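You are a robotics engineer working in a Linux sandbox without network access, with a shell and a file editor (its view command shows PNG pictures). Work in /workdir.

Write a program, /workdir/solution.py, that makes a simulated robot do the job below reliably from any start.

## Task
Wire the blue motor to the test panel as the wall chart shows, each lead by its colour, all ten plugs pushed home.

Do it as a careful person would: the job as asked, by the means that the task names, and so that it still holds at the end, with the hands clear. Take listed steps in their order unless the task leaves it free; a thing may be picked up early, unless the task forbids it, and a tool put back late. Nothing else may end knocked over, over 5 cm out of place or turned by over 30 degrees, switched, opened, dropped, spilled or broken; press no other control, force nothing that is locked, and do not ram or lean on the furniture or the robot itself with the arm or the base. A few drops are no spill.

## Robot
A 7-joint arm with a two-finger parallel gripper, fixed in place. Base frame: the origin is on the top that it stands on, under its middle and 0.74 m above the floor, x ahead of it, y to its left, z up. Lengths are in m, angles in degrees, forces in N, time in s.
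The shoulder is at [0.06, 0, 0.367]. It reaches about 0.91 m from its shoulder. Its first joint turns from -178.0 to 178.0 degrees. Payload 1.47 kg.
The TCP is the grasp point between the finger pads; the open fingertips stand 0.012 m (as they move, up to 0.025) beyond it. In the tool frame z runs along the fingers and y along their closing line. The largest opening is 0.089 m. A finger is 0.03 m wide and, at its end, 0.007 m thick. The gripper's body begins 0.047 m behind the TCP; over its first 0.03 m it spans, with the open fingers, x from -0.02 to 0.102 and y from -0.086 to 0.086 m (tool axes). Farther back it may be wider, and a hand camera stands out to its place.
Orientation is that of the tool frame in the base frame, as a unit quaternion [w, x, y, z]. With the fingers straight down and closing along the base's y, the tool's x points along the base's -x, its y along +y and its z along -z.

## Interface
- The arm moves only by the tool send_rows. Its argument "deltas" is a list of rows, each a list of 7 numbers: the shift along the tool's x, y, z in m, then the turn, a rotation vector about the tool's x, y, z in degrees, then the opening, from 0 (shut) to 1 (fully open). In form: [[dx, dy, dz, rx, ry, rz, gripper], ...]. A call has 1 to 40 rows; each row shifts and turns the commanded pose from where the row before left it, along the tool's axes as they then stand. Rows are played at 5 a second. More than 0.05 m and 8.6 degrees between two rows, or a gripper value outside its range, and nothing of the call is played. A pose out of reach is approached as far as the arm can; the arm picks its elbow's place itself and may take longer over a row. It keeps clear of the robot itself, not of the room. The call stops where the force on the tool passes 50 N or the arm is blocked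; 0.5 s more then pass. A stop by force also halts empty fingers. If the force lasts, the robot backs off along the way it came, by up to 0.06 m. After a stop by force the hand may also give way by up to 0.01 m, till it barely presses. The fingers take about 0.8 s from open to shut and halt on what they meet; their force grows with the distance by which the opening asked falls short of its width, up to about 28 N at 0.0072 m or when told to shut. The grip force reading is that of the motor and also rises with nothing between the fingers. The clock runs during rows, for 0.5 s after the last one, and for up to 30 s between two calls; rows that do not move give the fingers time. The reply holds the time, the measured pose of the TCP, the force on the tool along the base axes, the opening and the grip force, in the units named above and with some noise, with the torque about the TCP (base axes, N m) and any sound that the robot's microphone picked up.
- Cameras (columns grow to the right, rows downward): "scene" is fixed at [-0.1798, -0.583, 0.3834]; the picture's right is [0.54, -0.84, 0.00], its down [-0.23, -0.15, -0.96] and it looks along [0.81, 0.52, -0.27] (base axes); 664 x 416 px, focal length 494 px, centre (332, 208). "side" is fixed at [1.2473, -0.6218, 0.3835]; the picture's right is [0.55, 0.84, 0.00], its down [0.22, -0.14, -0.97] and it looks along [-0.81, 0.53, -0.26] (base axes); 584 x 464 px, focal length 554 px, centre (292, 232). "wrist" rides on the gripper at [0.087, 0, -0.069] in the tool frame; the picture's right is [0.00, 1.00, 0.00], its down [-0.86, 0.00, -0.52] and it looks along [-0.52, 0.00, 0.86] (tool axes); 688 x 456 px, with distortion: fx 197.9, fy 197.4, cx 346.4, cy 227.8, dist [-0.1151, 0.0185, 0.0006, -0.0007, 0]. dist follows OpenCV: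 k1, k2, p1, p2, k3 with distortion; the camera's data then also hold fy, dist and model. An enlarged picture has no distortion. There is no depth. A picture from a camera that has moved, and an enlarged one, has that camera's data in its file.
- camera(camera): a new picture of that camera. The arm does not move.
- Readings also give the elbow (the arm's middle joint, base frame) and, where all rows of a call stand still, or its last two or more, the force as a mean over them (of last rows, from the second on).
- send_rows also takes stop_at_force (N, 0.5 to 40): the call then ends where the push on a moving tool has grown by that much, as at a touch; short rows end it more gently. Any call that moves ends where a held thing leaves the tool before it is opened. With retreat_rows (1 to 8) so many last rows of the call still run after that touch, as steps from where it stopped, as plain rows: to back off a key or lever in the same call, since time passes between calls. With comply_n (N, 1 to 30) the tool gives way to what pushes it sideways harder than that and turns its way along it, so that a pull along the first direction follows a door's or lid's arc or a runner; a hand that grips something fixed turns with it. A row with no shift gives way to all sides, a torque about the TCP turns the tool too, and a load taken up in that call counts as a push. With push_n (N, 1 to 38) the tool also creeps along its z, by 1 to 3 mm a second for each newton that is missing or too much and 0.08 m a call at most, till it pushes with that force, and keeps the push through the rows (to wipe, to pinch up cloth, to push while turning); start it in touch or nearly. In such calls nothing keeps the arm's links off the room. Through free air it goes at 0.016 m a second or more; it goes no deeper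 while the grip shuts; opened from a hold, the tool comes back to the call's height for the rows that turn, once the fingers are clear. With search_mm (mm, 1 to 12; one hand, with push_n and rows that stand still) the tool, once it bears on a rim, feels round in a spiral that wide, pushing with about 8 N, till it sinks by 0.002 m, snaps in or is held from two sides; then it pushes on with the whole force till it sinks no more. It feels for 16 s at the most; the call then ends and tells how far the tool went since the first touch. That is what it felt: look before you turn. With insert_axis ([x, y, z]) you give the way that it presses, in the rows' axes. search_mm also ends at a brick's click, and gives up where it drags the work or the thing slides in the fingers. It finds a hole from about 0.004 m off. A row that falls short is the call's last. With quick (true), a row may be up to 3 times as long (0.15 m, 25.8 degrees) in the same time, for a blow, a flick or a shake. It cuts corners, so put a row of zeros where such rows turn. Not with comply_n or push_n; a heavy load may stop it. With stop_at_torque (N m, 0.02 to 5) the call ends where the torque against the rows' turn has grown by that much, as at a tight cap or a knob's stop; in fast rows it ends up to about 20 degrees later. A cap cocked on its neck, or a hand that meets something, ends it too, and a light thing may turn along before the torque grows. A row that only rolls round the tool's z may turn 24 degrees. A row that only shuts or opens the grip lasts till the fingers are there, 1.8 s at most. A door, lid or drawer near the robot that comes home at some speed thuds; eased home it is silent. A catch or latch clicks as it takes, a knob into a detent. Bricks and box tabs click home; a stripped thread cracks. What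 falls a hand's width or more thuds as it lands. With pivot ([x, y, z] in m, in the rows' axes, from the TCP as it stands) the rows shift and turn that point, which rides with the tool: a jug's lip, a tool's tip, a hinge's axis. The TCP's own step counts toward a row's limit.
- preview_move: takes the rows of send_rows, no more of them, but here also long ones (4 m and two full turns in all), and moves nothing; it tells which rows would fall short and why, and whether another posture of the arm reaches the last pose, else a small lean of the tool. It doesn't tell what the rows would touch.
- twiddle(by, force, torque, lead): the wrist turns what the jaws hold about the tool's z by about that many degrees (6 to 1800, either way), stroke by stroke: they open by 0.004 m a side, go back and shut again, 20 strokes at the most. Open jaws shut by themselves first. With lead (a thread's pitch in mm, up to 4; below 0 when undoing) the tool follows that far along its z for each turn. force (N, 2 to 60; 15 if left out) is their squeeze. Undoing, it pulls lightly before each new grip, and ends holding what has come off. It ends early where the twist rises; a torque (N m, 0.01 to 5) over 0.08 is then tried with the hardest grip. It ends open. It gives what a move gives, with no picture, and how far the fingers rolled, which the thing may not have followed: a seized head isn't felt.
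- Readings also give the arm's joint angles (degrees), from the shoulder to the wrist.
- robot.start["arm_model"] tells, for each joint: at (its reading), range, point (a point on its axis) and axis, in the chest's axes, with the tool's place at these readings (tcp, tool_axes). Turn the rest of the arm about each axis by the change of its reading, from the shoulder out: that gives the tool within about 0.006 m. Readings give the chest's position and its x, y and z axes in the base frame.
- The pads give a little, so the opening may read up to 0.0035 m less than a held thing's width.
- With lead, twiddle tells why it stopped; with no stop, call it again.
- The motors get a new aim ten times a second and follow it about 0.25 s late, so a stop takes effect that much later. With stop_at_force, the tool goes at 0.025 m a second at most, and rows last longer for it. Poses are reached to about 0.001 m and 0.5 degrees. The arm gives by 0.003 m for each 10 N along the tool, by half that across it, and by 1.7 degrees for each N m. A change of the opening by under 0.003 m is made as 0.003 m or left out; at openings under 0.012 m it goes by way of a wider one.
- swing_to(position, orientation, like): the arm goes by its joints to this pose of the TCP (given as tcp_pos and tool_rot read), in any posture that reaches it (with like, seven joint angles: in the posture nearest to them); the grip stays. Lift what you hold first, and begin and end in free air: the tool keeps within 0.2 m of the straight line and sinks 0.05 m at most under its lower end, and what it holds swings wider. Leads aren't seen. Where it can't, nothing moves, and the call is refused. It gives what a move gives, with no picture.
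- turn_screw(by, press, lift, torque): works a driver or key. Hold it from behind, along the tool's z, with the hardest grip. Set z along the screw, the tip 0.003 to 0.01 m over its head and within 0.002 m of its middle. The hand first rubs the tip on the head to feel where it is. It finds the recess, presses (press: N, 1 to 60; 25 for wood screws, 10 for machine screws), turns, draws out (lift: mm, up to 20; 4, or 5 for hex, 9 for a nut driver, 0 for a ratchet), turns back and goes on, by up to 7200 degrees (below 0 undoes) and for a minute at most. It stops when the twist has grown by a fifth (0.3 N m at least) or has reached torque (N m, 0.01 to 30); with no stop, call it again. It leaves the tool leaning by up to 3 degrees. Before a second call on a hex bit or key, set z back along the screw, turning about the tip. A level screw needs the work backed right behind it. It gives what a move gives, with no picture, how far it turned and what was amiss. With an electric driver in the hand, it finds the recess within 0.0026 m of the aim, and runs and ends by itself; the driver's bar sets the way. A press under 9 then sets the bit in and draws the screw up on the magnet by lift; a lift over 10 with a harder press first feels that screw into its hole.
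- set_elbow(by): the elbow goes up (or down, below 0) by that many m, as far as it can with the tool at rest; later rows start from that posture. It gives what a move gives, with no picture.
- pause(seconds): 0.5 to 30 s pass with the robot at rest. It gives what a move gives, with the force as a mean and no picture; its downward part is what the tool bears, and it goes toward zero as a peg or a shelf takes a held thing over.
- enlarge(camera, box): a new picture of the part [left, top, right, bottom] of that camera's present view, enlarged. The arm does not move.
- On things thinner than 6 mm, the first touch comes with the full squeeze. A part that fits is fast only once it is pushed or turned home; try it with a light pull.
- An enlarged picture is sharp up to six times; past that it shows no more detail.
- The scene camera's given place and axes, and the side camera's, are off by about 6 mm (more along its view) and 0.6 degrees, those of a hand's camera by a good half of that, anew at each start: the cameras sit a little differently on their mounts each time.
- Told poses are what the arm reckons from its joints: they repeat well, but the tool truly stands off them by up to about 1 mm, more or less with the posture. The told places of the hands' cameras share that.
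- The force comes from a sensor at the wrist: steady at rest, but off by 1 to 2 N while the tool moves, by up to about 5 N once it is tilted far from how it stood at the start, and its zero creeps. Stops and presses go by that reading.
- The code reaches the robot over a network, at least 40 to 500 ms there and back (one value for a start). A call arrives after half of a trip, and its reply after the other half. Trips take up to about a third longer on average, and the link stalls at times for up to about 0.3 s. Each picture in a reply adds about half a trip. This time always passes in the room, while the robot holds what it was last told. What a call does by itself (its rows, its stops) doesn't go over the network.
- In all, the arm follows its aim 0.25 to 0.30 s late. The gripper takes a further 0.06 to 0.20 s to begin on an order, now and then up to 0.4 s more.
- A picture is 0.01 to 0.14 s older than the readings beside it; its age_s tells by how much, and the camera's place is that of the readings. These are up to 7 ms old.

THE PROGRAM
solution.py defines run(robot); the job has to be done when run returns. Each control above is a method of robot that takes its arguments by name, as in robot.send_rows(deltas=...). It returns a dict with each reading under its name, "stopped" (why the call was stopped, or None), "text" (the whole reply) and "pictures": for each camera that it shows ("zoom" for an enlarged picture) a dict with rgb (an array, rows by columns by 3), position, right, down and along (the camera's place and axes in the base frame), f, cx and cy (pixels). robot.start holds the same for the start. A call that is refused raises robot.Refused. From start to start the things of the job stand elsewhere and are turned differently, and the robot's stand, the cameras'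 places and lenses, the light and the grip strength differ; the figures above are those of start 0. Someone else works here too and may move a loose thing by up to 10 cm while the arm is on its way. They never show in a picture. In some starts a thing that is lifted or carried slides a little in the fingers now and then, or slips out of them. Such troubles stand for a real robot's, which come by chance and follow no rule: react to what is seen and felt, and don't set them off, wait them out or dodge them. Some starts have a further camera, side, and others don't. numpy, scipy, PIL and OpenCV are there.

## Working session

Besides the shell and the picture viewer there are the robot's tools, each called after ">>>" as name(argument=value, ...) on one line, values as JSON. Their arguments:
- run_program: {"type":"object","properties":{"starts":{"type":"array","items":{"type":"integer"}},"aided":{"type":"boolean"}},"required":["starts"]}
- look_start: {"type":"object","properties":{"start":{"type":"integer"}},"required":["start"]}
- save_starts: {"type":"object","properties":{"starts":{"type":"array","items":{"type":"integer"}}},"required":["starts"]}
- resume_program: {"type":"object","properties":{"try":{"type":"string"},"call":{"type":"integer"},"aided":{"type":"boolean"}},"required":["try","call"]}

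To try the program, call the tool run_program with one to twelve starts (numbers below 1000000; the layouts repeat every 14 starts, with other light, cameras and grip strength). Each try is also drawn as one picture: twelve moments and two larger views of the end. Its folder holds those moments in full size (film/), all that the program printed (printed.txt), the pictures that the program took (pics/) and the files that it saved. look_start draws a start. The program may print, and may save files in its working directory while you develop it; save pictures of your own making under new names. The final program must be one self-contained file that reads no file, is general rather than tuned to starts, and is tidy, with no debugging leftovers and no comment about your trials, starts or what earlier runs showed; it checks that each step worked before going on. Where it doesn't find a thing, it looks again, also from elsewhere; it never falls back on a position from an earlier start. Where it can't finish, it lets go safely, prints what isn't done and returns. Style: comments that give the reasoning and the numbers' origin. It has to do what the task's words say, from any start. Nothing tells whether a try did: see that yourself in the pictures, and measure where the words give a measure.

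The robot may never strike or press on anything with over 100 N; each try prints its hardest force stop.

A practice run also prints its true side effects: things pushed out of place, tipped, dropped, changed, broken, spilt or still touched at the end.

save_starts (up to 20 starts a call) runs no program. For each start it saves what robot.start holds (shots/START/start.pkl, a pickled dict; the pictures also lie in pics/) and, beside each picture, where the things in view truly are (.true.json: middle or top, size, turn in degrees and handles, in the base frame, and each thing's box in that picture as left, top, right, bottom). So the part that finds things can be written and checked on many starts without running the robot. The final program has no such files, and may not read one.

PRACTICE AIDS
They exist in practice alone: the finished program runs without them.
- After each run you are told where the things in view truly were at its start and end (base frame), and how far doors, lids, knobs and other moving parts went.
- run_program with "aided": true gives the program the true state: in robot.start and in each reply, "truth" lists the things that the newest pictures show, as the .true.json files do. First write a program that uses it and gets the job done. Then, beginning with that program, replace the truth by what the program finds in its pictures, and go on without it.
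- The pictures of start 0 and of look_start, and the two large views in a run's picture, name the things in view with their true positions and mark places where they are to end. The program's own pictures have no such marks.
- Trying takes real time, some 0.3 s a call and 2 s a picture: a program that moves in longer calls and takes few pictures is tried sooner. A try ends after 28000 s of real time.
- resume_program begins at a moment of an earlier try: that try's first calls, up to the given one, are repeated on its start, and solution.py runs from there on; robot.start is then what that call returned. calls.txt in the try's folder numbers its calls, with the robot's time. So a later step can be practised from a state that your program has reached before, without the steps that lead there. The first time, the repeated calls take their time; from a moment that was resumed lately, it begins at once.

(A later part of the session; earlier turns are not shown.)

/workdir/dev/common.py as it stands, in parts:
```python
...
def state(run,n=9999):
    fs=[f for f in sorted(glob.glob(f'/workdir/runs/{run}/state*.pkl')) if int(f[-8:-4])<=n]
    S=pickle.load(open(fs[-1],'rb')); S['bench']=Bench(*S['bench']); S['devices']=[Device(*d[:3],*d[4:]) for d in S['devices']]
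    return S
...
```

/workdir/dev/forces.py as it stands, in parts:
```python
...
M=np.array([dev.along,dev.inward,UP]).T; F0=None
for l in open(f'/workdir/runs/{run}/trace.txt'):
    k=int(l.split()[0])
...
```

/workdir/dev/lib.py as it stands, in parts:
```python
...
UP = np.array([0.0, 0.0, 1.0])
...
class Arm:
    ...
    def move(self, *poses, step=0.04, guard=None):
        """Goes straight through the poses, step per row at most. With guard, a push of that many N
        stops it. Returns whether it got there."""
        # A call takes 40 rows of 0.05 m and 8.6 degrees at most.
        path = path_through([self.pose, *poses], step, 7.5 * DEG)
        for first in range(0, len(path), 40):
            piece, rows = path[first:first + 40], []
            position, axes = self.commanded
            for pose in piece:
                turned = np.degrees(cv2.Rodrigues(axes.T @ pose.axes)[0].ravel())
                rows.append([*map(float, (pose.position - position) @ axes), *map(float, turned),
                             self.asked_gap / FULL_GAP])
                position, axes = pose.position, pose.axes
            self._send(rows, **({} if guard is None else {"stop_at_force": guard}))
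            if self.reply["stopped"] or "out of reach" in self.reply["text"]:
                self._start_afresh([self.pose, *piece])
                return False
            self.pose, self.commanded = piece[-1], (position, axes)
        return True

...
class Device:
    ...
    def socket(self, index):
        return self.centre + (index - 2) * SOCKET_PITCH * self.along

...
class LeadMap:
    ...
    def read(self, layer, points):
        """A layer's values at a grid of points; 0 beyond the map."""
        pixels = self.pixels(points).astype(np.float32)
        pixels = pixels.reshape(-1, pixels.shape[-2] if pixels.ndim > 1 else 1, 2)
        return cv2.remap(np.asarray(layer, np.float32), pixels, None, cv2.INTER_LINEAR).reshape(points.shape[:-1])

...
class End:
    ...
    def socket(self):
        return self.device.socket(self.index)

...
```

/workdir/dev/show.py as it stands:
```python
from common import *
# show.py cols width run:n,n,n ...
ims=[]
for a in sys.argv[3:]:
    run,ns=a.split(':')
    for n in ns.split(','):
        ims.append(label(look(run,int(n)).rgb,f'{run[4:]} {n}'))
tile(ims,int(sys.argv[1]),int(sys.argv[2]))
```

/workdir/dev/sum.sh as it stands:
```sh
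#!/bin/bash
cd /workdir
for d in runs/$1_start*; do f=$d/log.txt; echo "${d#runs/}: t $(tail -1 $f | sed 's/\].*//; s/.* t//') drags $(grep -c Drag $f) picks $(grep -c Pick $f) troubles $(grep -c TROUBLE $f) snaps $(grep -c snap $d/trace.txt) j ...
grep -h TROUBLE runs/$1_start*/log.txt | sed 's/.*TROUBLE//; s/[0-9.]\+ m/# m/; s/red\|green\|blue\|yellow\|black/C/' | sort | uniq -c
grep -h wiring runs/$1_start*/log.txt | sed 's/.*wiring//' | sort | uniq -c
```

>>> run_program(starts=[1001,1003,1005,1007,1008,1009,1010,1011,1012,1013,1006,1002])

```text
start 1001: the program ran to its end; ended at 907 s after 500 calls; force stops 0; side effects: none; picture: runs/021_start1001/film.png
truly, at the start (base frame, m): red test lead middle [0.286, -0.498, 0.003]; red plug middle [0.113, -0.343, 0.006], turned 180.0 degrees; red plug middle [0.46, -0.654, 0.006], turned -161.0 degrees; black test lead middle [0.22, -0.395, 0.003]; black plug middle [0.05, -0.236, 0.006], turned -160.0 degrees; black plug middle [0.39, -0.554, 0.006], turned -171.0 degrees; yellow test lead middle [0.363, -0.459, 0.003]; yellow plug middle [0.196, -0.297, 0.006], turned -162.0 degrees; yellow plug middle [0.531, -0.621, 0.006], turned 165.0 degrees; blue test lead middle [0.311, -0.325, 0.003]; blue plug middle [0.154, -0.152, 0.006], turned 130.0 degrees; blue plug middle [0.468, -0.497, 0.006], turned -168.0 degrees; green test lead middle [0.391, -0.377, 0.003]; green plug middle [0.246, -0.194, 0.006], turned 161.0 degrees; green plug middle [0.536, -0.559, 0.006], turned -162.0 degrees; grey test panel middle [0.384, -0.152, 0.07], turned -51.0 degrees
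truly, at the end (base frame, m): red test lead middle [0.315, -0.371, 0.034]; red plug middle [0.317, -0.207, 0.062], turned -89.0 degrees; red plug middle [0.477, -0.401, 0.062], turned 122.0 degrees; black test lead middle [0.332, -0.407, 0.03]; black plug middle [0.36, -0.26, 0.062], turned -41.0 degrees; black plug middle [0.491, -0.432, 0.062], turned 141.0 degrees; yellow test lead middle [0.293, -0.327, 0.035]; yellow plug middle [0.274, -0.155, 0.062], turned -50.0 degrees; yellow plug middle [0.463, -0.37, 0.062], turned -82.0 degrees; blue test lead middle [0.337, -0.381, 0.029]; blue plug middle [0.339, -0.234, 0.062], turned -43.0 degrees; blue plug middle [0.506, -0.462, 0.062], turned -88.0 degrees; green test lead middle [0.298, -0.339, 0.029]; green plug middle [0.296, -0.181, 0.062], turned 37.0 degrees; green plug middle [0.448, -0.339, 0.062], turned -65.0 degrees; grey test panel middle [0.384, -0.152, 0.07], turned -51.0 degrees
All ten plugs are home.

start 1003: the program ran to its end; ended at 879 s after 472 calls; force stops 0; side effects: none; picture: runs/021_start1003/film.png
truly, at the start (base frame, m): red test lead middle [0.301, -0.521, 0.003]; red plug middle [0.138, -0.355, 0.006], turned 176.0 degrees; red plug middle [0.465, -0.687, 0.006], turned -165.0 degrees; black test lead middle [0.239, -0.387, 0.003]; black plug middle [0.072, -0.224, 0.006], turned 172.0 degrees; black plug middle [0.39, -0.563, 0.006], turned 152.0 degrees; yellow test lead middle [0.351, -0.472, 0.003]; yellow plug middle [0.192, -0.302, 0.006], turned -170.0 degrees; yellow plug middle [0.509, -0.643, 0.006], turned 153.0 degrees; blue test lead middle [0.353, -0.353, 0.003]; blue plug middle [0.22, -0.162, 0.006], turned 73.0 degrees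; blue plug middle [0.487, -0.544, 0.006], turned -170.0 degrees; green test lead middle [0.479, -0.388, 0.003]; green plug middle [0.308, -0.231, 0.006], turned 145.0 degrees; green plug middle [0.663, -0.531, 0.006], turned -165.0 degrees; grey test panel middle [0.37, -0.148, 0.07], turned -45.0 degrees
truly, at the end (base frame, m): red test lead middle [0.307, -0.372, 0.035]; red plug middle [0.308, -0.209, 0.062], turned 122.0 degrees; red plug middle [0.478, -0.403, 0.062], turned 41.0 degrees; black test lead middle [0.338, -0.412, 0.03]; black plug middle [0.356, -0.257, 0.062], turned 92.0 degrees; black plug middle [0.495, -0.433, 0.062], turned 148.0 degrees; yellow test lead middle [0.292, -0.336, 0.031]; yellow plug middle [0.26, -0.161, 0.062], turned -44.0 degrees; yellow plug middle [0.46, -0.374, 0.062], turned -92.0 degrees; blue test lead middle [0.345, -0.406, 0.032]; blue plug middle [0.332, -0.233, 0.062], turned -45.0 degrees; blue plug middle [0.513, -0.462, 0.062], turned -73.0 degrees; green test lead middle [0.276, -0.333, 0.028]; green plug middle [0.284, -0.185, 0.062], turned 113.0 degrees; green plug middle [0.443, -0.345, 0.062], turned -59.0 degrees; grey test panel middle [0.37, -0.148, 0.07], turned -45.0 degrees
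All ten plugs are home.

start 1005: the program ran to its end; ended at 742 s after 448 calls; force stops 0; side effects: none; picture: runs/021_start1005/film.png
truly, at the start (base frame, m): red test lead middle [0.624, -0.24, 0.003]; red plug middle [0.392, -0.247, 0.006], turned -137.0 degrees; red plug middle [0.857, -0.233, 0.006], turned -118.0 degrees; black test lead middle [0.437, -0.196, 0.003]; black plug middle [0.204, -0.189, 0.006], turned -118.0 degrees; black plug middle [0.67, -0.204, 0.006], turned -130.0 degrees; yellow test lead middle [0.658, -0.098, 0.003]; yellow plug middle [0.441, -0.039, 0.006], turned -101.0 degrees; yellow plug middle [0.871, -0.157, 0.006], turned -92.0 degrees; blue test lead middle [0.479, -0.152, 0.003]; blue plug middle [0.246, -0.153, 0.006], turned 170.0 degrees; blue plug middle [0.712, -0.152, 0.006], turned -112.0 degrees; green test lead middle [0.562, -0.1, 0.004]; green plug middle [0.332, -0.066, 0.006], turned -172.0 degrees; green plug middle [0.793, -0.122, 0.006], turned -82.0 degrees; grey test panel middle [0.408, 0.102, 0.07], turned 0.0 degrees
truly, at the end (base frame, m): red test lead middle [0.529, -0.125, 0.04]; red plug middle [0.409, 0.014, 0.062], turned 67.0 degrees; red plug middle [0.669, -0.058, 0.062], turned 171.0 degrees; black test lead middle [0.575, -0.128, 0.033]; black plug middle [0.477, 0.015, 0.062], turned 125.0 degrees; black plug middle [0.703, -0.058, 0.062], turned -86.0 degrees; yellow test lead middle [0.498, -0.098, 0.031]; yellow plug middle [0.341, 0.014, 0.062], turned 0.0 degrees; yellow plug middle [0.635, -0.058, 0.062], turned 0.0 degrees; blue test lead middle [0.571, -0.109, 0.037]; blue plug middle [0.443, 0.015, 0.062], turned 10.0 degrees; blue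 plug middle [0.737, -0.057, 0.062], turned -18.0 degrees; green test lead middle [0.508, -0.115, 0.032]; green plug middle [0.375, 0.014, 0.062], turned 16.0 degrees; green plug middle [0.601, -0.058, 0.062], turned 0.0 degrees; rewound blue motor middle [0.668, 0.041, 0.07], turned 0.0 degrees
All ten plugs are home.

start 1007: the program ran to its end; ended at 985 s after 493 calls; force stops 0; side effects: none; picture: runs/021_start1007/film.png
truly, at the start (base frame, m): red test lead middle [0.46, 0.181, 0.003]; red plug middle [0.292, 0.019, 0.006], turned -95.0 degrees; red plug middle [0.628, 0.342, 0.006], turned -76.0 degrees; black test lead middle [0.422, 0.207, 0.003]; black plug middle [0.258, 0.041, 0.006], turned -71.0 degrees; black plug middle [0.587, 0.372, 0.006], turned -83.0 degrees; yellow test lead middle [0.461, 0.299, 0.003]; yellow plug middle [0.31, 0.121, 0.006], turned -68.0 degrees; yellow plug middle [0.612, 0.476, 0.006], turned -102.0 degrees; blue test lead middle [0.359, 0.253, 0.003]; blue plug middle [0.201, 0.082, 0.006], turned -134.0 degrees; blue plug middle [0.517, 0.425, 0.006], turned -73.0 degrees; green test lead middle [0.412, 0.346, 0.003]; green plug middle [0.254, 0.174, 0.006], turned -100.0 degrees; green plug middle [0.568, 0.518, 0.006], turned -63.0 degrees; grey test panel middle [0.209, 0.331, 0.07], turned 44.0 degrees
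truly, at the end (base frame, m): red test lead middle [0.434, 0.278, 0.036]; red plug middle [0.269, 0.268, 0.062], turned -156.0 degrees; red plug middle [0.455, 0.444, 0.062], turned 48.0 degrees; black test lead middle [0.469, 0.309, 0.03]; black plug middle [0.318, 0.315, 0.062], turned 64.0 degrees; black plug middle [0.478, 0.469, 0.062], turned 47.0 degrees; yellow test lead middle [0.397, 0.257, 0.032]; yellow plug middle [0.22, 0.221, 0.062], turned 44.0 degrees; yellow plug middle [0.433, 0.419, 0.062], turned 15.0 degrees; blue test lead middle [0.447, 0.321, 0.032]; blue plug middle [0.294, 0.291, 0.062], turned 50.0 degrees; blue plug middle [0.501, 0.494, 0.062], turned 48.0 degrees; green test lead middle [0.416, 0.266, 0.031]; green plug middle [0.245, 0.244, 0.062], turned 95.0 degrees; green plug middle [0.41, 0.394, 0.062], turned -123.0 degrees; grey test panel middle [0.209, 0.331, 0.07], turned 44.0 degrees
All ten plugs are home.

start 1008: the program ran to its end; ended at 711 s after 424 calls; force stops 0; side effects: none; picture: runs/021_start1008/film.png
truly, at the start (base frame, m): red test lead middle [0.574, -0.255, 0.003]; red plug middle [0.343, -0.266, 0.006], turned -88.0 degrees; red plug middle [0.805, -0.252, 0.006], turned -99.0 degrees; black test lead middle [0.504, -0.243, 0.005]; black plug middle [0.273, -0.239, 0.006], turned 90.0 degrees; black plug middle [0.733, -0.269, 0.006], turned -91.0 degrees; yellow test lead middle [0.584, -0.173, 0.003]; yellow plug middle [0.352, -0.157, 0.006], turned -105.0 degrees; yellow plug middle [0.814, -0.177, 0.006], turned -150.0 degrees; blue test lead middle [0.473, -0.173, 0.004]; blue plug middle [0.244, -0.191, 0.006], turned 92.0 degrees; blue plug middle [0.699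, -0.13, 0.006], turned -79.0 degrees; green test lead middle [0.618, -0.063, 0.003]; green plug middle [0.386, -0.038, 0.006], turned -153.0 degrees; green plug middle [0.85, -0.087, 0.006], turned -116.0 degrees; grey test panel middle [0.35, 0.065, 0.07], turned -2.0 degrees
truly, at the end (base frame, m): red test lead middle [0.446, -0.131, 0.036]; red plug middle [0.347, -0.022, 0.062], turned 14.0 degrees; red plug middle [0.587, -0.02, 0.062], turned 81.0 degrees; black test lead middle [0.491, -0.141, 0.03]; black plug middle [0.415, -0.024, 0.062], turned -2.0 degrees; black plug middle [0.617, -0.036, 0.062], turned -28.0 degrees; yellow test lead middle [0.414, -0.115, 0.037]; yellow plug middle [0.279, -0.02, 0.062], turned -1.0 degrees; yellow plug middle [0.557, -0.004, 0.062], turned -37.0 degrees; blue test lead middle [0.494, -0.14, 0.029]; blue plug middle [0.381, -0.023, 0.062], turned 168.0 degrees; blue plug middle [0.647, -0.051, 0.062], turned -121.0 degrees; green test lead middle [0.435, -0.105, 0.028]; green plug middle [0.313, -0.021, 0.062], turned 145.0 degrees; green plug middle [0.527, 0.011, 0.062], turned -28.0 degrees; grey test panel middle [0.35, 0.065, 0.07], turned -2.0 degrees
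All ten plugs are home.

start 1009: the program ran to its end; ended at 659 s after 417 calls; force stops 0; side effects: none; picture: runs/021_start1009/film.png
truly, at the start (base frame, m): red test lead middle [0.42, 0.154, 0.003]; red plug middle [0.647, 0.19, 0.006], turned -101.0 degrees; red plug middle [0.193, 0.115, 0.006], turned 98.0 degrees; black test lead middle [0.562, 0.147, 0.004]; black plug middle [0.793, 0.153, 0.006], turned 76.0 degrees; black plug middle [0.33, 0.157, 0.007], turned -166.0 degrees; yellow test lead middle [0.515, 0.111, 0.003]; yellow plug middle [0.746, 0.119, 0.006], turned 61.0 degrees; yellow plug middle [0.3, 0.045, 0.006], turned 104.0 degrees; blue test lead middle [0.652, 0.064, 0.003]; blue plug middle [0.885, 0.053, 0.006], turned -4.0 degrees; blue plug middle [0.42, 0.075, 0.006], turned 57.0 degrees; green test lead middle [0.425, 0.009, 0.003]; green plug middle [0.655, 0.047, 0.006], turned 42.0 degrees; green plug middle [0.195, -0.03, 0.006], turned 79.0 degrees
truly, at the end (base frame, m): red test lead middle [0.552, 0.082, 0.035]; red plug middle [0.706, -0.02, 0.062], turned 112.0 degrees; red plug middle [0.443, -0.019, 0.062], turned 7.0 degrees; black test lead middle [0.521, 0.08, 0.033]; black plug middle [0.642, -0.042, 0.062], turned -75.0 degrees; black plug middle [0.409, -0.018, 0.062], turned 131.0 degrees; yellow test lead middle [0.604, 0.087, 0.033]; yellow plug middle [0.77, 0.002, 0.062], turned -161.0 degrees; yellow plug middle [0.477, -0.02, 0.062], turned 19.0 degrees; blue test lead middle [0.524, 0.072, 0.03]; blue plug middle [0.674, -0.031, 0.062], turned -161.0 degrees; blue plug middle [0.375, -0.017, 0.062], turned 157.0 degrees; green test lead middle [0.583, 0.078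, 0.031]; green plug middle [0.738, -0.009, 0.062], turned -92.0 degrees; green plug middle [0.511, -0.022, 0.062], turned 16.0 degrees; rewound blue motor middle [0.44, -0.119, 0.07], turned 178.0 degrees
All ten plugs are home.

start 1010: the program ran to its end; ended at 883 s after 609 calls; force stops 0; side effects: none; picture: runs/021_start1010/film.png
truly, at the start (base frame, m): red test lead middle [0.334, -0.502, 0.003]; red plug middle [0.16, -0.347, 0.006], turned -180.0 degrees; red plug middle [0.508, -0.656, 0.006], turned -161.0 degrees; black test lead middle [0.259, -0.389, 0.003]; black plug middle [0.093, -0.226, 0.006], turned -161.0 degrees; black plug middle [0.424, -0.553, 0.006], turned -173.0 degrees; yellow test lead middle [0.372, -0.368, 0.004]; yellow plug middle [0.163, -0.266, 0.006], turned 62.0 degrees; yellow plug middle [0.554, -0.507, 0.006], turned -140.0 degrees; blue test lead middle [0.3, -0.288, 0.003]; blue plug middle [0.109, -0.155, 0.006], turned 143.0 degrees; blue plug middle [0.491, -0.421, 0.006], turned -156.0 degrees; green test lead middle [0.39, -0.399, 0.003]; green plug middle [0.218, -0.245, 0.006], turned -131.0 degrees; green plug middle [0.564, -0.552, 0.006], turned -133.0 degrees; grey test panel middle [0.32, -0.156, 0.07], turned -37.0 degrees
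truly, at the end (base frame, m): red test lead middle [0.316, -0.383, 0.037]; red plug middle [0.267, -0.225, 0.062], turned -11.0 degrees; red plug middle [0.493, -0.379, 0.062], turned 27.0 degrees; black test lead middle [0.352, -0.417, 0.03]; black plug middle [0.321, -0.266, 0.062], turned -28.0 degrees; black plug middle [0.519, -0.401, 0.062], turned 171.0 degrees; yellow test lead middle [0.284, -0.345, 0.036]; yellow plug middle [0.213, -0.184, 0.062], turned -37.0 degrees; yellow plug middle [0.468, -0.356, 0.062], turned -42.0 degrees; blue test lead middle [0.363, -0.404, 0.035]; blue plug middle [0.294, -0.246, 0.062], turned 143.0 degrees; blue plug middle [0.544, -0.424, 0.062], turned 107.0 degrees; green test lead middle [0.276, -0.356, 0.031]; green plug middle [0.24, -0.204, 0.062], turned 102.0 degrees; green plug middle [0.443, -0.334, 0.062], turned -175.0 degrees; grey test panel middle [0.32, -0.156, 0.07], turned -37.0 degrees
All ten plugs are home.

start 1011: the program ran to its end; ended at 782 s after 468 calls; force stops 0; side effects: none; picture: runs/021_start1011/film.png
truly, at the start (base frame, m): red test lead middle [0.644, -0.147, 0.003]; red plug middle [0.411, -0.136, 0.006], turned -141.0 degrees; red plug middle [0.876, -0.157, 0.006], turned -122.0 degrees; black test lead middle [0.503, -0.103, 0.003]; black plug middle [0.273, -0.095, 0.006], turned -86.0 degrees; black plug middle [0.735, -0.125, 0.006], turned 76.0 degrees; yellow test lead middle [0.592, -0.051, 0.004]; yellow plug middle [0.362, -0.072, 0.006], turned -90.0 degrees; yellow plug middle [0.824, -0.041, 0.006], turned -164.0 degrees; blue test lead middle [0.51, -0.068, 0.004]; blue plug middle [0.291, -0.14, 0.006], turned 93.0 degrees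; blue plug middle [0.74, -0.033, 0.006], turned -78.0 degrees; green test lead middle [0.642, 0.012, 0.003]; green plug middle [0.411, -0.014, 0.006], turned -141.0 degrees; green plug middle [0.874, 0.039, 0.006], turned -104.0 degrees; grey test panel middle [0.402, 0.119, 0.07], turned 8.0 degrees
truly, at the end (base frame, m): red test lead middle [0.554, -0.072, 0.033]; red plug middle [0.414, 0.033, 0.062], turned 24.0 degrees; red plug middle [0.681, 0.027, 0.062], turned 131.0 degrees; black test lead middle [0.6, -0.07, 0.029]; black plug middle [0.482, 0.042, 0.062], turned 18.0 degrees; black plug middle [0.714, 0.032, 0.062], turned -140.0 degrees; yellow test lead middle [0.513, -0.056, 0.028]; yellow plug middle [0.347, 0.023, 0.062], turned 8.0 degrees; yellow plug middle [0.647, 0.024, 0.062], turned -161.0 degrees; blue test lead middle [0.589, -0.042, 0.03]; blue plug middle [0.448, 0.037, 0.062], turned -159.0 degrees; blue plug middle [0.748, 0.035, 0.062], turned -174.0 degrees; green test lead middle [0.52, -0.065, 0.031]; green plug middle [0.381, 0.028, 0.062], turned 22.0 degrees; green plug middle [0.613, 0.019, 0.062], turned 7.0 degrees; rewound blue motor middle [0.668, 0.126, 0.07], turned 7.0 degrees
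All ten plugs are home.

start 1012: the program ran to its end; ended at 766 s after 486 calls; force stops 0; side effects: none; picture: runs/021_start1012/film.png
truly, at the start (base frame, m): red test lead middle [0.501, 0.375, 0.003]; red plug middle [0.342, 0.205, 0.006], turned -92.0 degrees; red plug middle [0.66, 0.545, 0.006], turned -73.0 degrees; black test lead middle [0.283, 0.309, 0.004]; black plug middle [0.163, 0.116, 0.007], turned -45.0 degrees; black plug middle [0.384, 0.517, 0.006], turned 144.0 degrees; yellow test lead middle [0.46, 0.417, 0.003]; yellow plug middle [0.288, 0.26, 0.006], turned -77.0 degrees; yellow plug middle [0.632, 0.574, 0.006], turned -112.0 degrees; blue test lead middle [0.344, 0.366, 0.004]; blue plug middle [0.168, 0.215, 0.006], turned -77.0 degrees; blue plug middle [0.519, 0.519, 0.006], turned -53.0 degrees; green test lead middle [0.388, 0.464, 0.003]; green plug middle [0.218, 0.308, 0.006], turned -40.0 degrees; green plug middle [0.562, 0.618, 0.006], turned -48.0 degrees
truly, at the end (base frame, m): red test lead middle [0.35, 0.389, 0.038]; red plug middle [0.199, 0.376, 0.062], turned 56.0 degrees; red plug middle [0.373, 0.571, 0.062], turned 92.0 degrees; black test lead middle [0.372, 0.407, 0.031]; black plug middle [0.253, 0.417, 0.062], turned -143.0 degrees; black plug middle [0.402, 0.588, 0.062], turned 30.0 degrees; yellow test lead middle [0.308, 0.367, 0.045]; yellow plug middle [0.145, 0.335, 0.062], turned 50.0 degrees; yellow plug middle [0.343, 0.554, 0.062], turned -105.0 degrees; blue test lead middle [0.386, 0.422, 0.034]; blue plug middle [0.226, 0.396, 0.062], turned 60.0 degrees; blue plug middle [0.431, 0.605, 0.062], turned 30.0 degrees; green test lead middle [0.325, 0.38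, 0.031]; green plug middle [0.172, 0.355, 0.062], turned 45.0 degrees; green plug middle [0.314, 0.536, 0.062], turned 30.0 degrees; grey test panel middle [0.147, 0.445, 0.07], turned 37.0 degrees
All ten plugs are home.

start 1013: the program ran to its end; ended at 1194 s after 654 calls; force stops 0; side effects: none; picture: runs/021_start1013/film.png
truly, at the start (base frame, m): red test lead middle [0.5, 0.349, 0.003]; red plug middle [0.329, 0.191, 0.006], turned 165.0 degrees; red plug middle [0.672, 0.506, 0.006], turned -90.0 degrees; black test lead middle [0.394, 0.281, 0.003]; black plug middle [0.236, 0.11, 0.006], turned -70.0 degrees; black plug middle [0.553, 0.452, 0.006], turned -80.0 degrees; yellow test lead middle [0.475, 0.43, 0.003]; yellow plug middle [0.316, 0.259, 0.006], turned -71.0 degrees; yellow plug middle [0.634, 0.601, 0.006], turned -104.0 degrees; blue test lead middle [0.316, 0.331, 0.003]; blue plug middle [0.161, 0.158, 0.006], turned -134.0 degrees; blue plug middle [0.471, 0.505, 0.006], turned -72.0 degrees; green test lead middle [0.343, 0.421, 0.003]; green plug middle [0.181, 0.253, 0.006], turned -101.0 degrees; green plug middle [0.505, 0.589, 0.006], turned -64.0 degrees; grey test panel middle [0.124, 0.364, 0.07], turned 38.0 degrees
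truly, at the end (base frame, m): red test lead middle [0.348, 0.33, 0.038]; red plug middle [0.183, 0.309, 0.062], turned 136.0 degrees; red plug middle [0.366, 0.502, 0.062], turned -169.0 degrees; black test lead middle [0.386, 0.364, 0.032]; black plug middle [0.232, 0.356, 0.062], turned -170.0 degrees; black plug middle [0.39, 0.526, 0.062], turned -31.0 degrees; yellow test lead middle [0.308, 0.305, 0.042]; yellow plug middle [0.134, 0.262, 0.062], turned 44.0 degrees; yellow plug middle [0.342, 0.478, 0.062], turned 18.0 degrees; blue test lead middle [0.38, 0.374, 0.037]; blue plug middle [0.208, 0.333, 0.062], turned 44.0 degrees; blue plug middle [0.415, 0.55, 0.062], turned 13.0 degrees; green test lead middle [0.322, 0.31, 0.031]; green plug middle [0.159, 0.286, 0.062], turned 44.0 degrees; green plug middle [0.318, 0.455, 0.062], turned 41.0 degrees; grey test panel middle [0.123, 0.372, 0.07], turned 44.0 degrees
All ten plugs are home.

start 1006: the program ran to its end; ended at 604 s after 385 calls; force stops 0; side effects: none; picture: runs/021_start1006/film.png
truly, at the start (base frame, m): red test lead middle [0.499, 0.269, 0.003]; red plug middle [0.342, 0.096, 0.006], turned -91.0 degrees; red plug middle [0.655, 0.442, 0.006], turned -72.0 degrees; black test lead middle [0.414, 0.298, 0.004]; black plug middle [0.243, 0.14, 0.006], turned -85.0 degrees; black plug middle [0.567, 0.472, 0.007], turned 59.0 degrees; yellow test lead middle [0.512, 0.391, 0.003]; yellow plug middle [0.329, 0.246, 0.006], turned -79.0 degrees; yellow plug middle [0.694, 0.536, 0.006], turned -150.0 degrees; blue test lead middle [0.333, 0.383, 0.003]; blue plug middle [0.186, 0.202, 0.006], turned -131.0 degrees; blue plug middle [0.48, 0.564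, 0.006], turned -70.0 degrees; green test lead middle [0.37, 0.508, 0.003]; green plug middle [0.217, 0.332, 0.006], turned -98.0 degrees; green plug middle [0.523, 0.684, 0.006], turned -61.0 degrees; grey test panel middle [0.13, 0.461, 0.07], turned 51.0 degrees
truly, at the end (base frame, m): red test lead middle [0.372, 0.399, 0.037]; red plug middle [0.197, 0.406, 0.062], turned 36.0 degrees; red plug middle [0.398, 0.552, 0.062], turned -66.0 degrees; black test lead middle [0.407, 0.434, 0.036]; black plug middle [0.24, 0.459, 0.062], turned 71.0 degrees; black plug middle [0.422, 0.576, 0.062], turned -124.0 degrees; yellow test lead middle [0.337, 0.37, 0.036]; yellow plug middle [0.155, 0.353, 0.062], turned -179.0 degrees; yellow plug middle [0.374, 0.528, 0.062], turned -62.0 degrees; blue test lead middle [0.379, 0.441, 0.031]; blue plug middle [0.219, 0.432, 0.062], turned -127.0 degrees; blue plug middle [0.446, 0.6, 0.062], turned -135.0 degrees; green test lead middle [0.349, 0.385, 0.027]; green plug middle [0.176, 0.379, 0.062], turned 74.0 degrees; green plug middle [0.35, 0.504, 0.062], turned 45.0 degrees; rewound blue motor middle [0.327, 0.622, 0.07], turned 45.0 degrees
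All ten plugs are home.

start 1002: the program ran to its end; ended at 780 s after 425 calls; force stops 0; side effects: none; picture: runs/021_start1002/film.png
truly, at the start (base frame, m): red test lead middle [0.549, -0.232, 0.004]; red plug middle [0.324, -0.29, 0.006], turned 109.0 degrees; red plug middle [0.78, -0.221, 0.006], turned -94.0 degrees; black test lead middle [0.464, -0.227, 0.003]; black plug middle [0.232, -0.244, 0.006], turned 170.0 degrees; black plug middle [0.692, -0.186, 0.007], turned 19.0 degrees; yellow test lead middle [0.596, -0.165, 0.003]; yellow plug middle [0.364, -0.188, 0.006], turned -122.0 degrees; yellow plug middle [0.828, -0.142, 0.006], turned -152.0 degrees; blue test lead middle [0.421, -0.16, 0.003]; blue plug middle [0.188, -0.166, 0.006], turned -166.0 degrees; blue plug middle [0.653, -0.141, 0.006], turned -113.0 degrees; green test lead middle [0.564, -0.095, 0.003]; green plug middle [0.331, -0.103, 0.006], turned -145.0 degrees; green plug middle [0.797, -0.087, 0.006], turned -108.0 degrees
truly, at the end (base frame, m): red test lead middle [0.499, -0.164, 0.033]; red plug middle [0.358, -0.045, 0.062], turned 6.0 degrees; red plug middle [0.622, -0.082, 0.062], turned 3.0 degrees; black test lead middle [0.53, -0.164, 0.03]; black plug middle [0.426, -0.039, 0.062], turned 39.0 degrees; black plug middle [0.656, -0.08, 0.062], turned -44.0 degrees; yellow test lead middle [0.449, -0.157, 0.032]; yellow plug middle [0.29, -0.051, 0.062], turned 6.0 degrees; yellow plug middle [0.588, -0.083, 0.062], turned -23.0 degrees; blue test lead middle [0.53, -0.142, 0.032]; blue plug middle [0.392, -0.042, 0.062], turned 4.0 degrees; blue plug middle [0.69, -0.078, 0.062], turned -177.0 degrees; green test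 lead middle [0.463, -0.157, 0.033]; green plug middle [0.324, -0.048, 0.062], turned 31.0 degrees; green plug middle [0.554, -0.085, 0.062], turned 3.0 degrees; rewound blue motor middle [0.616, 0.017, 0.07], turned 3.0 degrees
All ten plugs are home.
```

```bash
cd /workdir; dev/sum.sh 021; cp -r src dev/src_v7; grep -h "  down" runs/021*/log.txt | awk '{print int($NF*2+10)/2-5}' | sort -g | uniq -c | tr '\n' ';'; echo; grep -h "insert" runs/021*/log.txt | awk '{print $6}' | sort -g | uniq -c | tr '\n' ';'
```

```text
021_start1001: t 904 drags 8 picks 10 troubles 0 snaps 10 jam 0 boot 0 reloc 0 thud 0 F50 0 maxgap 1.5
021_start1002: t 776 drags 4 picks 10 troubles 0 snaps 10 jam 0 boot 0 reloc 0 thud 0 F50 0 maxgap 1.5
021_start1003: t 876 drags 8 picks 10 troubles 0 snaps 10 jam 0 boot 0 reloc 0 thud 0 F50 0 maxgap 2.0
021_start1005: t 740 drags 5 picks 10 troubles 1 snaps 10 jam 0 boot 0 reloc 0 thud 0 F50 0 maxgap 2.0
021_start1006: t 601 drags 1 picks 10 troubles 0 snaps 10 jam 0 boot 0 reloc 0 thud 0 F50 0 maxgap 2.5
021_start1007: t 981 drags 7 picks 11 troubles 1 snaps 10 jam 0 boot 0 reloc 0 thud 0 F50 0 maxgap 2.0
021_start1008: t 708 drags 4 picks 10 troubles 0 snaps 10 jam 0 boot 0 reloc 0 thud 0 F50 0 maxgap 2.0
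021_start1009: t 657 drags 3 picks 10 troubles 0 snaps 10 jam 0 boot 0 reloc 0 thud 0 F50 0 maxgap 1.0
021_start1010: t 881 drags 5 picks 11 troubles 1 snaps 10 jam 12 boot 0 reloc 0 thud 0 F50 0 maxgap 2.5
021_start1011: t 780 drags 7 picks 10 troubles 1 snaps 10 jam 0 boot 0 reloc 0 thud 0 F50 0 maxgap 2.0
021_start1012: t 763 drags 3 picks 12 troubles 2 snaps 10 jam 2 boot 0 reloc 0 thud 0 F50 0 maxgap 1.5
021_start1013: t 1190 drags 15 picks 12 troubles 3 snaps 10 jam 0 boot 0 reloc 1 thud 0 F50 0 maxgap 1.0
      1  the C plug at the motor did not get into its socket
      5  the C plug can't be taken as it lies
      3  the fingers came down on something
     12  [('yellow', [('p', 0), ('m', 1)]), ('green', [('p', 1), ('m', 0)]), ('red', [('p', 2), ('m', 2)]), ('blue', [('p', 3), ('m', 4)]), ('black', [('p', 4), ('m', 3)])]
      2 -2;      4 -1.5;     38 -1;     51 -0.5;     32 0;     29 0.5;      9 1;      3 1.5;      1 2;      2 2.5;      2 3;      5 3.5;      4 4;      6 4.5;
      9 10;      6 11;     13 12;     19 13;     18 14;     16 15;      8 16;      8 17;      7 18;      6 19;      1 20;      4 21;      1 23;      1 27;      1 28;      1 30;      1 52;      1 132;
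```

View /workdir/runs/021_start1013/film.png

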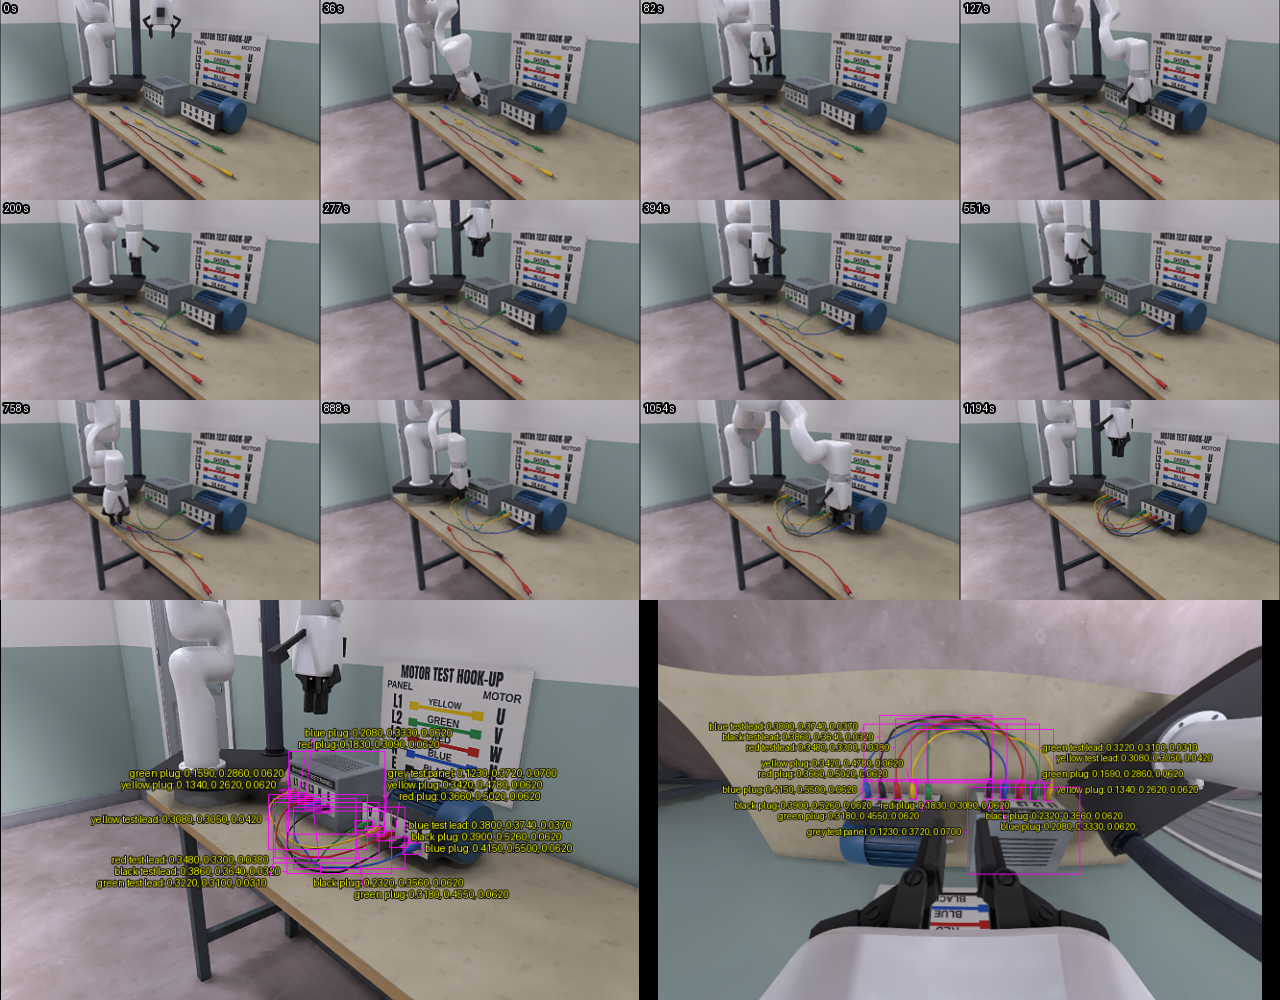

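```bash
cd /workdir; grep -n -B6 -A8 "did not get" runs/021_start1010/log.txt | cut -c1-160; grep -B3 -A3 JAM runs/021_start1012/log.txt | cut -c1-160; grep -B2 "TROUBLE.*taken" runs/021_start*/log.txt | cut -c1-150
```

```text
29-[266 t393] push JAM snaps 0
30-[276 t403] push JAM snaps 0
31-[286 t413] push JAM snaps 0
32-[297 t424] push JAM snaps 0
33-[308 t436] push JAM snaps 0
34-[309 t438] insert False calls 132 miss [0.0014 0.0065 0.0082]
35:[309 t438] TROUBLE the yellow plug at the motor did not get into its socket
36-[314 t447] the yellow plug at the motor Pick
37-[322 t458]    down -0.6
38-[358 t500] push ok snaps 1
39-[358 t500] insert True calls 30 miss [-0.0009  0.0338  0.0014]
40-[363 t510] the yellow plug at the panel Pick
41-[372 t525]    down -0.1
42-[390 t550] push ok snaps 1
43-[390 t550] insert True calls 12 miss [-0.0003  0.0303 -0.0001]
[134 t216]    down -0.5
[143 t237] the black plug at the panel Pick
[152 t253]    down -0.6
[167 t283] push JAM snaps 0
[185 t302] push ok snaps 1
[185 t302] insert True calls 27 miss [ 0.0001  0.0311 -0.0028]
[190 t312] black Drag plug [0.389 0.493] [0.043 0.025] 3 
--
[270 t440] insert True calls 13 miss [ 0.0004  0.0313 -0.0006]
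[275 t450] the blue plug at the motor Pick
[283 t462]    down -0.9
[323 t512] push JAM snaps 0
[341 t531] push ok snaps 1
[341 t531] insert True calls 52 miss [-0.0001  0.0262 -0.0005]
[346 t541] the yellow plug at the motor Pick
runs/021_start1007/log.txt-[287 t579] insert True calls 19 miss [-0.0006  0.0307  0.0009]
runs/021_start1007/log.txt-[292 t590] the yellow plug at the panel Pick
runs/021_start1007/log.txt:[297 t601] TROUBLE the yellow plug can't be taken as it lies
--
runs/021_start1012/log.txt-[102 t159] insert True calls 17 miss [ 0.      0.0302 -0.0004]
runs/021_start1012/log.txt-[107 t169] the black plug at the motor Pick
runs/021_start1012/log.txt:[111 t176] TROUBLE the black plug can't be taken as it lies
runs/021_start1012/log.txt-[116 t185] the black plug at the motor Pick
runs/021_start1012/log.txt:[120 t192] TROUBLE the black plug can't be taken as it lies
--
runs/021_start1013/log.txt-[180 t322] insert True calls 16 miss [-0.001   0.0319 -0.0004]
runs/021_start1013/log.txt-[185 t332] the blue plug at the panel Pick
runs/021_start1013/log.txt:[189 t339] TROUBLE the blue plug can't be taken as it lies
runs/021_start1013/log.txt-[194 t349] the blue plug at the panel Pick
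runs/021_start1013/log.txt:[198 t355] TROUBLE the blue plug can't be taken as it lies
```

```bash
cd /workdir; sed -n 15,22p runs/021_start1010/log.txt | cut -c1-160; cat > dev/ins.py <<'EOF'
from common import *
import re
run,a,b=sys.argv[1],int(sys.argv[2]),int(sys.argv[3])
S=state(run,a)
L=open(f'/workdir/runs/{run}/trace.txt').read().splitlines()
d=[d for d in S['devices'] if d.name==sys.argv[4]][0]; sock=d.socket(int(sys.argv[5]))
M=np.array([d.along,d.inward,UP]).T
for l in L[a-1:b]:
    m=re.search(r"^(\d+) (\w+) (\{.*?\}) (\d+) t (\S+) (\[.*?\]|None) F (\[.*?\]|None) gap (\S+) J (\[.*?\]|None)(.*)",l)
    if m[6]=='None': print(m[1],m[2]); continue
    print(m[1],m[3].replace('stop_at_force',''),m[4],np.round((np.array(eval(m[6]))-sock)@M*1000,1),np.round(np.array(eval(m[7]))@M,1),m[8],'STOP' if 'STOP' in m[10] else '','SNAP' if 'snap' in m[10] else '')
EOF
python dev/ins.py 021_start1010 166 235 motor 1; echo ...; python dev/ins.py 021_start1010 322 358 motor 1; ls runs/021_start1010 | grep -E "look0(16|17|31|32)"
```

```text
[125 t217] insert True calls 13 miss [-0.0009  0.0302 -0.0002]
[130 t227] the blue plug at the panel Pick
[138 t238]    down -0.1
[158 t265] push ok snaps 1
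[158 t265] insert True calls 14 miss [-0.0004  0.0299 -0.0007]
[163 t274] the yellow plug at the motor Pick
[171 t286]    down 1.9
[192 t315] push JAM snaps 0
166 {} 4 [  70.1 -163.3   45.4] [-0.6 -0.1  0.2] 0.0241  
167 enlarge
168 {} 2 [  71.2 -163.9   -9.3] [-0.5 -0.4  0.7] 0.0241  
169 {'': 4} 10 [  70.9 -163.4  -33.4] [-0.6 -0.1  1.1] 0.0241  
170 {} 1 [  70.8 -163.5  -33.5] [-4.1  1.6  7.6] 0.0238  
171 {} 1 [  70.6 -163.9  -32.1] [-0.  -0.3  0.5] 0.0241  
172 {} 1 [  70.8 -163.7  -31.9] [ 0.1 -0.   0.8] 0.0129  
173 {'': 7} 3 [  70.5 -163.9   54.4] [-0.3 -0.1  0. ] 0.0129  
174 {'': 7} 11 [ -0.9 -86.2  55. ] [-0.2 -0.4  0.5] 0.0129  
175 {'': 7} 1 [ -1.1 -56.7  54.3] [-0.6 -0.5  0.2] 0.0129  
176 {'': 7} 1 [ -1.  -57.1  21.5] [-0.4 -0.3  0.2] 0.0129  
177 enlarge
178 {'': 6} 1 [ -1.1 -49.   21.6] [-0.5 -0.2  0.2] 0.0129  
179 {'': 6} 1 [  0.1 -47.9  21.7] [-0.6 -0.2  0.3] 0.0129  
180 {'': 9} 7 [ -0.5 -44.3  22.8] [-0.6 -1.1  0.4] 0.0129 STOP 
181 {} 1 [ -0.3 -47.4  21.5] [-0.3  0.   0.3] 0.0 STOP 
182 {'': 6} 1 [  0.5 -50.1  21.2] [-0.4 -0.3  0.2] 0.0  
183 {'': 6} 1 [ -0.3 -50.6  21.3] [-0.5 -0.2  0.4] 0.0  
184 {'': 6} 1 [ -0.2 -50.6  21.4] [-0.3 -0.3  0.6] 0.0  
185 {'': 6} 1 [  0.5 -50.2  21. ] [-0.4 -0.3  0.4] 0.0  
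186 {'': 9} 7 [ -0.  -35.6  20.3] [-0.3 -0.3  0.4] 0.0  
187 {} 2 [ -0.2 -33.1  20.5] [-0.4 -0.3  0.5] 0.0  
188 {} 2 [  0.5 -30.1  20.5] [-0.4 -0.3  0.2] 0.0  
189 {} 2 [  0.1 -28.1  20.2] [-0.5 -0.7  0.2] 0.0  
190 {} 2 [ -0.2 -25.2  20.3] [-0.2 -0.4  0.1] 0.0  
191 {} 2 [ -0.1 -23.6  20.4] [-0.4 -0.6  0.7] 0.0  
192 {} 1 [  0.4 -21.5  20.4] [-0.3 -0.6  0.3] 0.0  
193 {} 1 [ -0.5 -50.3  20.1] [-0.2 -0.4  0.6] 0.0  
194 {'': 6} 2 [  0.3 -46.3  22.7] [-0.3  0.3  0.3] 0.0  
195 {'': 9} 7 [  0.3 -32.2  22.4] [-0.5 -0.4  0.5] 0.0  
196 {} 2 [  0.  -30.1  23.3] [-0.2 -0.3  0.6] 0.0  
197 {} 2 [ -0.  -27.6  23.1] [-0.4 -0.   0.5] 0.0  
198 {} 2 [ -0.2 -24.9  23.1] [-0.5 -0.4  0.3] 0.0  
199 {} 2 [  0.3 -23.1  22.9] [-0.5 -0.   0.5] 0.0  
200 {} 2 [ -0. -20.  23.] [-0.5 -0.5  0.2] 0.0  
201 {} 1 [  0.3 -18.6  23.1] [-0.4 -0.3  0.4] 0.0  
202 {} 1 [  0.7 -45.9  23.3] [-0.6  0.   0.3] 0.0  
203 {'': 6} 1 [  2.8 -48.8  22.6] [-0.4 -0.3  0.3] 0.0  
204 {'': 6} 1 [  2.2 -47.9  21.4] [-0.3 -0.1  0.6] 0.0  
205 {'': 6} 1 [  2.3 -48.   21.5] [-0.4 -0.3  0.6] 0.0  
206 {'': 6} 1 [  2.9 -49.1  22.5] [-0.3 -0.1  0.6] 0.0  
207 {'': 9} 7 [  3.1 -34.5  22. ] [-0.5 -0.5  0.4] 0.0  
208 {} 2 [  2.7 -32.3  22. ] [-0.5 -0.5  0.3] 0.0  
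209 {} 2 [  3.3 -29.5  21.9] [-0.6 -0.4  0.3] 0.0  
210 {} 2 [  3.3 -27.3  21.9] [-0.7 -0.4  0.6] 0.0  
211 {} 2 [  2.5 -25.   21.9] [-0.5 -0.5  0.7] 0.0  
212 {} 2 [  2.4 -22.7  21.8] [-0.5 -0.3  0.4] 0.0  
213 {} 1 [  2.8 -21.1  21.6] [-0.6 -0.2  0.7] 0.0  
214 {} 1 [  2.2 -49.2  21.6] [-0.4 -0.1  0.5] 0.0  
215 {'': 6} 1 [ -2.3 -48.5  21.7] [-0.5 -0.   0.3] 0.0  
216 {'': 9} 7 [ -2.  -34.8  21.8] [-0.4 -0.3  0.2] 0.0  
217 {} 2 [ -2.2 -32.5  21.9] [-0.5 -0.3  0.3] 0.0  
218 {} 2 [ -2.  -30.4  21.8] [-0.8 -0.4  0.5] 0.0  
219 {} 2 [ -2.7 -27.5  22.1] [-0.7 -0.3  0.5] 0.0  
220 {} 2 [ -2.4 -25.7  22. ] [-0.6 -0.2  0.4] 0.0  
221 {} 2 [ -2.5 -23.1  21.9] [-0.2 -0.5  0.1] 0.0  
222 {} 1 [ -2.6 -21.5  21.8] [-0.6 -0.5  0.3] 0.0  
223 {} 1 [ -1.9 -47.8  23.2] [-0.6 -0.1  0.3] 0.0  
224 {'': 6} 2 [ -0.4 -52.5  20.3] [-0.5 -0.6  0.1] 0.0  
225 {'': 6} 1 [  0.6 -52.1  20.4] [-0.7 -0.6  0.2] 0.0  
226 {'': 6} 1 [  0.5 -52.1  20.2] [-0.5 -0.5  0.2] 0.0  
227 {'': 9} 7 [  0.3 -38.3  20.2] [-0.5 -0.5  0.2] 0.0  
228 {} 2 [  0.  -35.8  20.4] [-0.8 -0.4  0.2] 0.0  
229 {} 2 [  0.4 -33.9  20.3] [-0.5 -0.7  0.2] 0.0  
230 {} 2 [ -0.1 -31.4  20.5] [-0.7 -0.7  0.4] 0.0  
231 {} 2 [  0.5 -28.1  20.3] [-0.5 -0.5  0.1] 0.0  
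232 {} 2 [  0.2 -26.2  20.6] [-0.3 -0.5 -0.1] 0.0  
233 {} 1 [  0.7 -25.6  20.3] [-0.6 -0.7  0.2] 0.0  
234 {} 1 [  0.7 -54.   21.4] [-0.5 -0.8  0.2] 0.0  
235 {'': 6} 2 [  1.2 -49.2  25.8] [-0.4 -0.2  0.4] 0.0  
...
322 {} 1 [  8.5 -47.4 -33.4] [-0.7 -0.5  0.1] 0.0241  
323 {} 1 [  8.7 -47.7 -33.3] [-0.6 -0.5  0.3] 0.0129  
324 {'': 7} 3 [  8.4 -47.4  54.9] [-0.5 -0.5 -0.1] 0.0129  
325 {'': 7} 4 [ -0.7 -88.4  54.3] [-0.6 -0.4 -0.1] 0.0129  
326 {'': 7} 1 [ -0.6 -59.   54.8] [-0.3 -0.7  0.1] 0.0129  
327 {'': 7} 1 [ -0.5 -59.5  22.1] [-0.4 -0.3  0.2] 0.0129  
328 enlarge
329 {'': 6} 1 [ -0.8 -50.6  22.6] [-0.5 -0.7  0.3] 0.0129  
330 {'': 6} 1 [  0.1 -51.7  22.4] [-0.5 -0.7  0.3] 0.0129  
331 {'': 6} 1 [ -0.  -50.3  23.2] [-0.5 -0.6  0.1] 0.0129  
332 {'': 6} 1 [  0.3 -50.7  23.2] [-0.7 -0.5  0.1] 0.0129  
333 {'': 9} 7 [  0.6 -45.5  22.4] [-0.9 -1.6 -0.5] 0.0129 STOP 
334 {} 1 [  0.4 -50.3  22.7] [-0.4 -0.3 -0.2] 0.0129  
335 {'': 6} 1 [ -0.5 -51.5  21.6] [-0.4 -0.8 -0.2] 0.0129  
336 {'': 6} 1 [  0.2 -53.1  21.7] [-0.6 -0.7 -0.2] 0.0129  
337 {'': 9} 7 [ -0.2 -48.3  21.9] [-0.5 -2.  -0.2] 0.0129 STOP 
338 {} 1 [  0.6 -53.   21.8] [-0.1 -0.6 -0.1] 0.0129  
339 {'': 6} 2 [ -0.4 -48.1  23.6] [-0.3 -0.8  0.2] 0.0129  
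340 {'': 6} 1 [  0.2 -49.4  23.8] [-0.4 -0.5  0.1] 0.0129  
341 {'': 6} 1 [  0.2 -49.4  23.8] [-0.5 -0.7  0.1] 0.0129  
342 {'': 6} 1 [  0.2 -49.4  23.8] [-0.4 -0.6  0.1] 0.0129  
343 {'': 9} 7 [  0.1 -39.   24.6] [-1.5 -6.3  2.1] 0.0129  
344 {} 2 [ -0.1 -36.5  25.2] [ 0.4 -6.5  0. ] 0.0129  
345 {} 2 [ -0.4 -33.8  25. ] [ 1.1 -7.2 -0.6] 0.0129  
346 {} 2 [  0.3 -33.2  24.9] [-1.6 -8.1  2.1] 0.0129  
347 {} 2 [  0.2 -32.7  24.9] [ -0.3 -10.9   0. ] 0.0129  
348 {} 2 [ -0.2 -32.6  24.8] [  0.5 -13.8  -0.7] 0.0129  
349 {} 2 [ -0.2 -32.6  24.8] [ -0.8 -16.6  -0.2] 0.0129  
350 {} 2 [ -0.4 -30.9  24.4] [ -1.  -16.2  -0.2] 0.0129  
351 {} 2 [ -0.6 -30.8  24.4] [  0.1 -18.9  -0.5] 0.0129  
352 {} 2 [ -0.5 -30.7  24.4] [ -2.6 -21.6   2. ] 0.0129  
353 {} 2 [ -0.6 -30.6  24.5] [ -0.6 -23.8  -0.6] 0.0129  
354 {} 2 [ -0.6 -30.5  24.4] [ -0.2 -26.1  -0.8] 0.0129  
355 {} 2 [ -0.3 -25.1  23.9] [  0.9 -23.1  -1.1] 0.0129  SNAP
356 {} 2 [ -0.3 -25.1  24. ] [ -0.9 -25.7  -0.3] 0.0132  
357 {} 2 [ -0.3 -24.9  24. ] [ -0.2 -28.2  -0.7] 0.0132  
358 {} 1 [ -0.3 -24.9  24.2] [ 1.3 -3.4 -1.2] 0.0129  
look0162.pkl
look0163.pkl
look0167.pkl
look0177.pkl
look0313.pkl
look0314.pkl
look0318.pkl
look0328.pkl
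```

```bash
cd /workdir; sed -n 180,181p runs/021_start1010/trace.txt | cut -c1-600; grep -h "STOP" runs/0{15,19,20,21}*/trace.txt | sed 's/.*STOP //; s/[0-9.]\+/#/g' | cut -c1-200 | sort | uniq -c | sort -rn | head; python dev/show.py 3 620 021_start1010:167,177,318 && echo ok
```

```text
180 send_rows {'stop_at_force': 9} 7 t 303.6 [0.4482, -0.3776, 0.0848] F [-1.2, -0.4, 0.4] gap 0.0129 J [-60.6, 37.0, 15.4, 110.7, -5.7, 34.2, 88.0] STOP stopped in row 7: the force on the tool changed by as much as was asked; the commanded pose now lies on the row's line, as far along as the tool got []
181 send_rows {} 1 t 304.2 [0.4463, -0.3801, 0.0835] F [-0.2, 0.2, 0.3] gap 0.0 J [-60.9, 37.2, 15.3, 110.5, -5.6, 34.2, 87.5] STOP stopped in row 1: the held thing left the tool; the commanded pose is now the measured one []
    294 stopped in row #: the force on the tool changed by as much as was asked; the commanded pose now lies on the row's line, as far along as the tool got []
      3 stopped in row #: the held thing left the tool; the commanded pose is now the measured one []
      1 stopped in row #: the force on the tool passed its limit at # N (the readings are from after the stop); the commanded pose is now the measured one []
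ok
```

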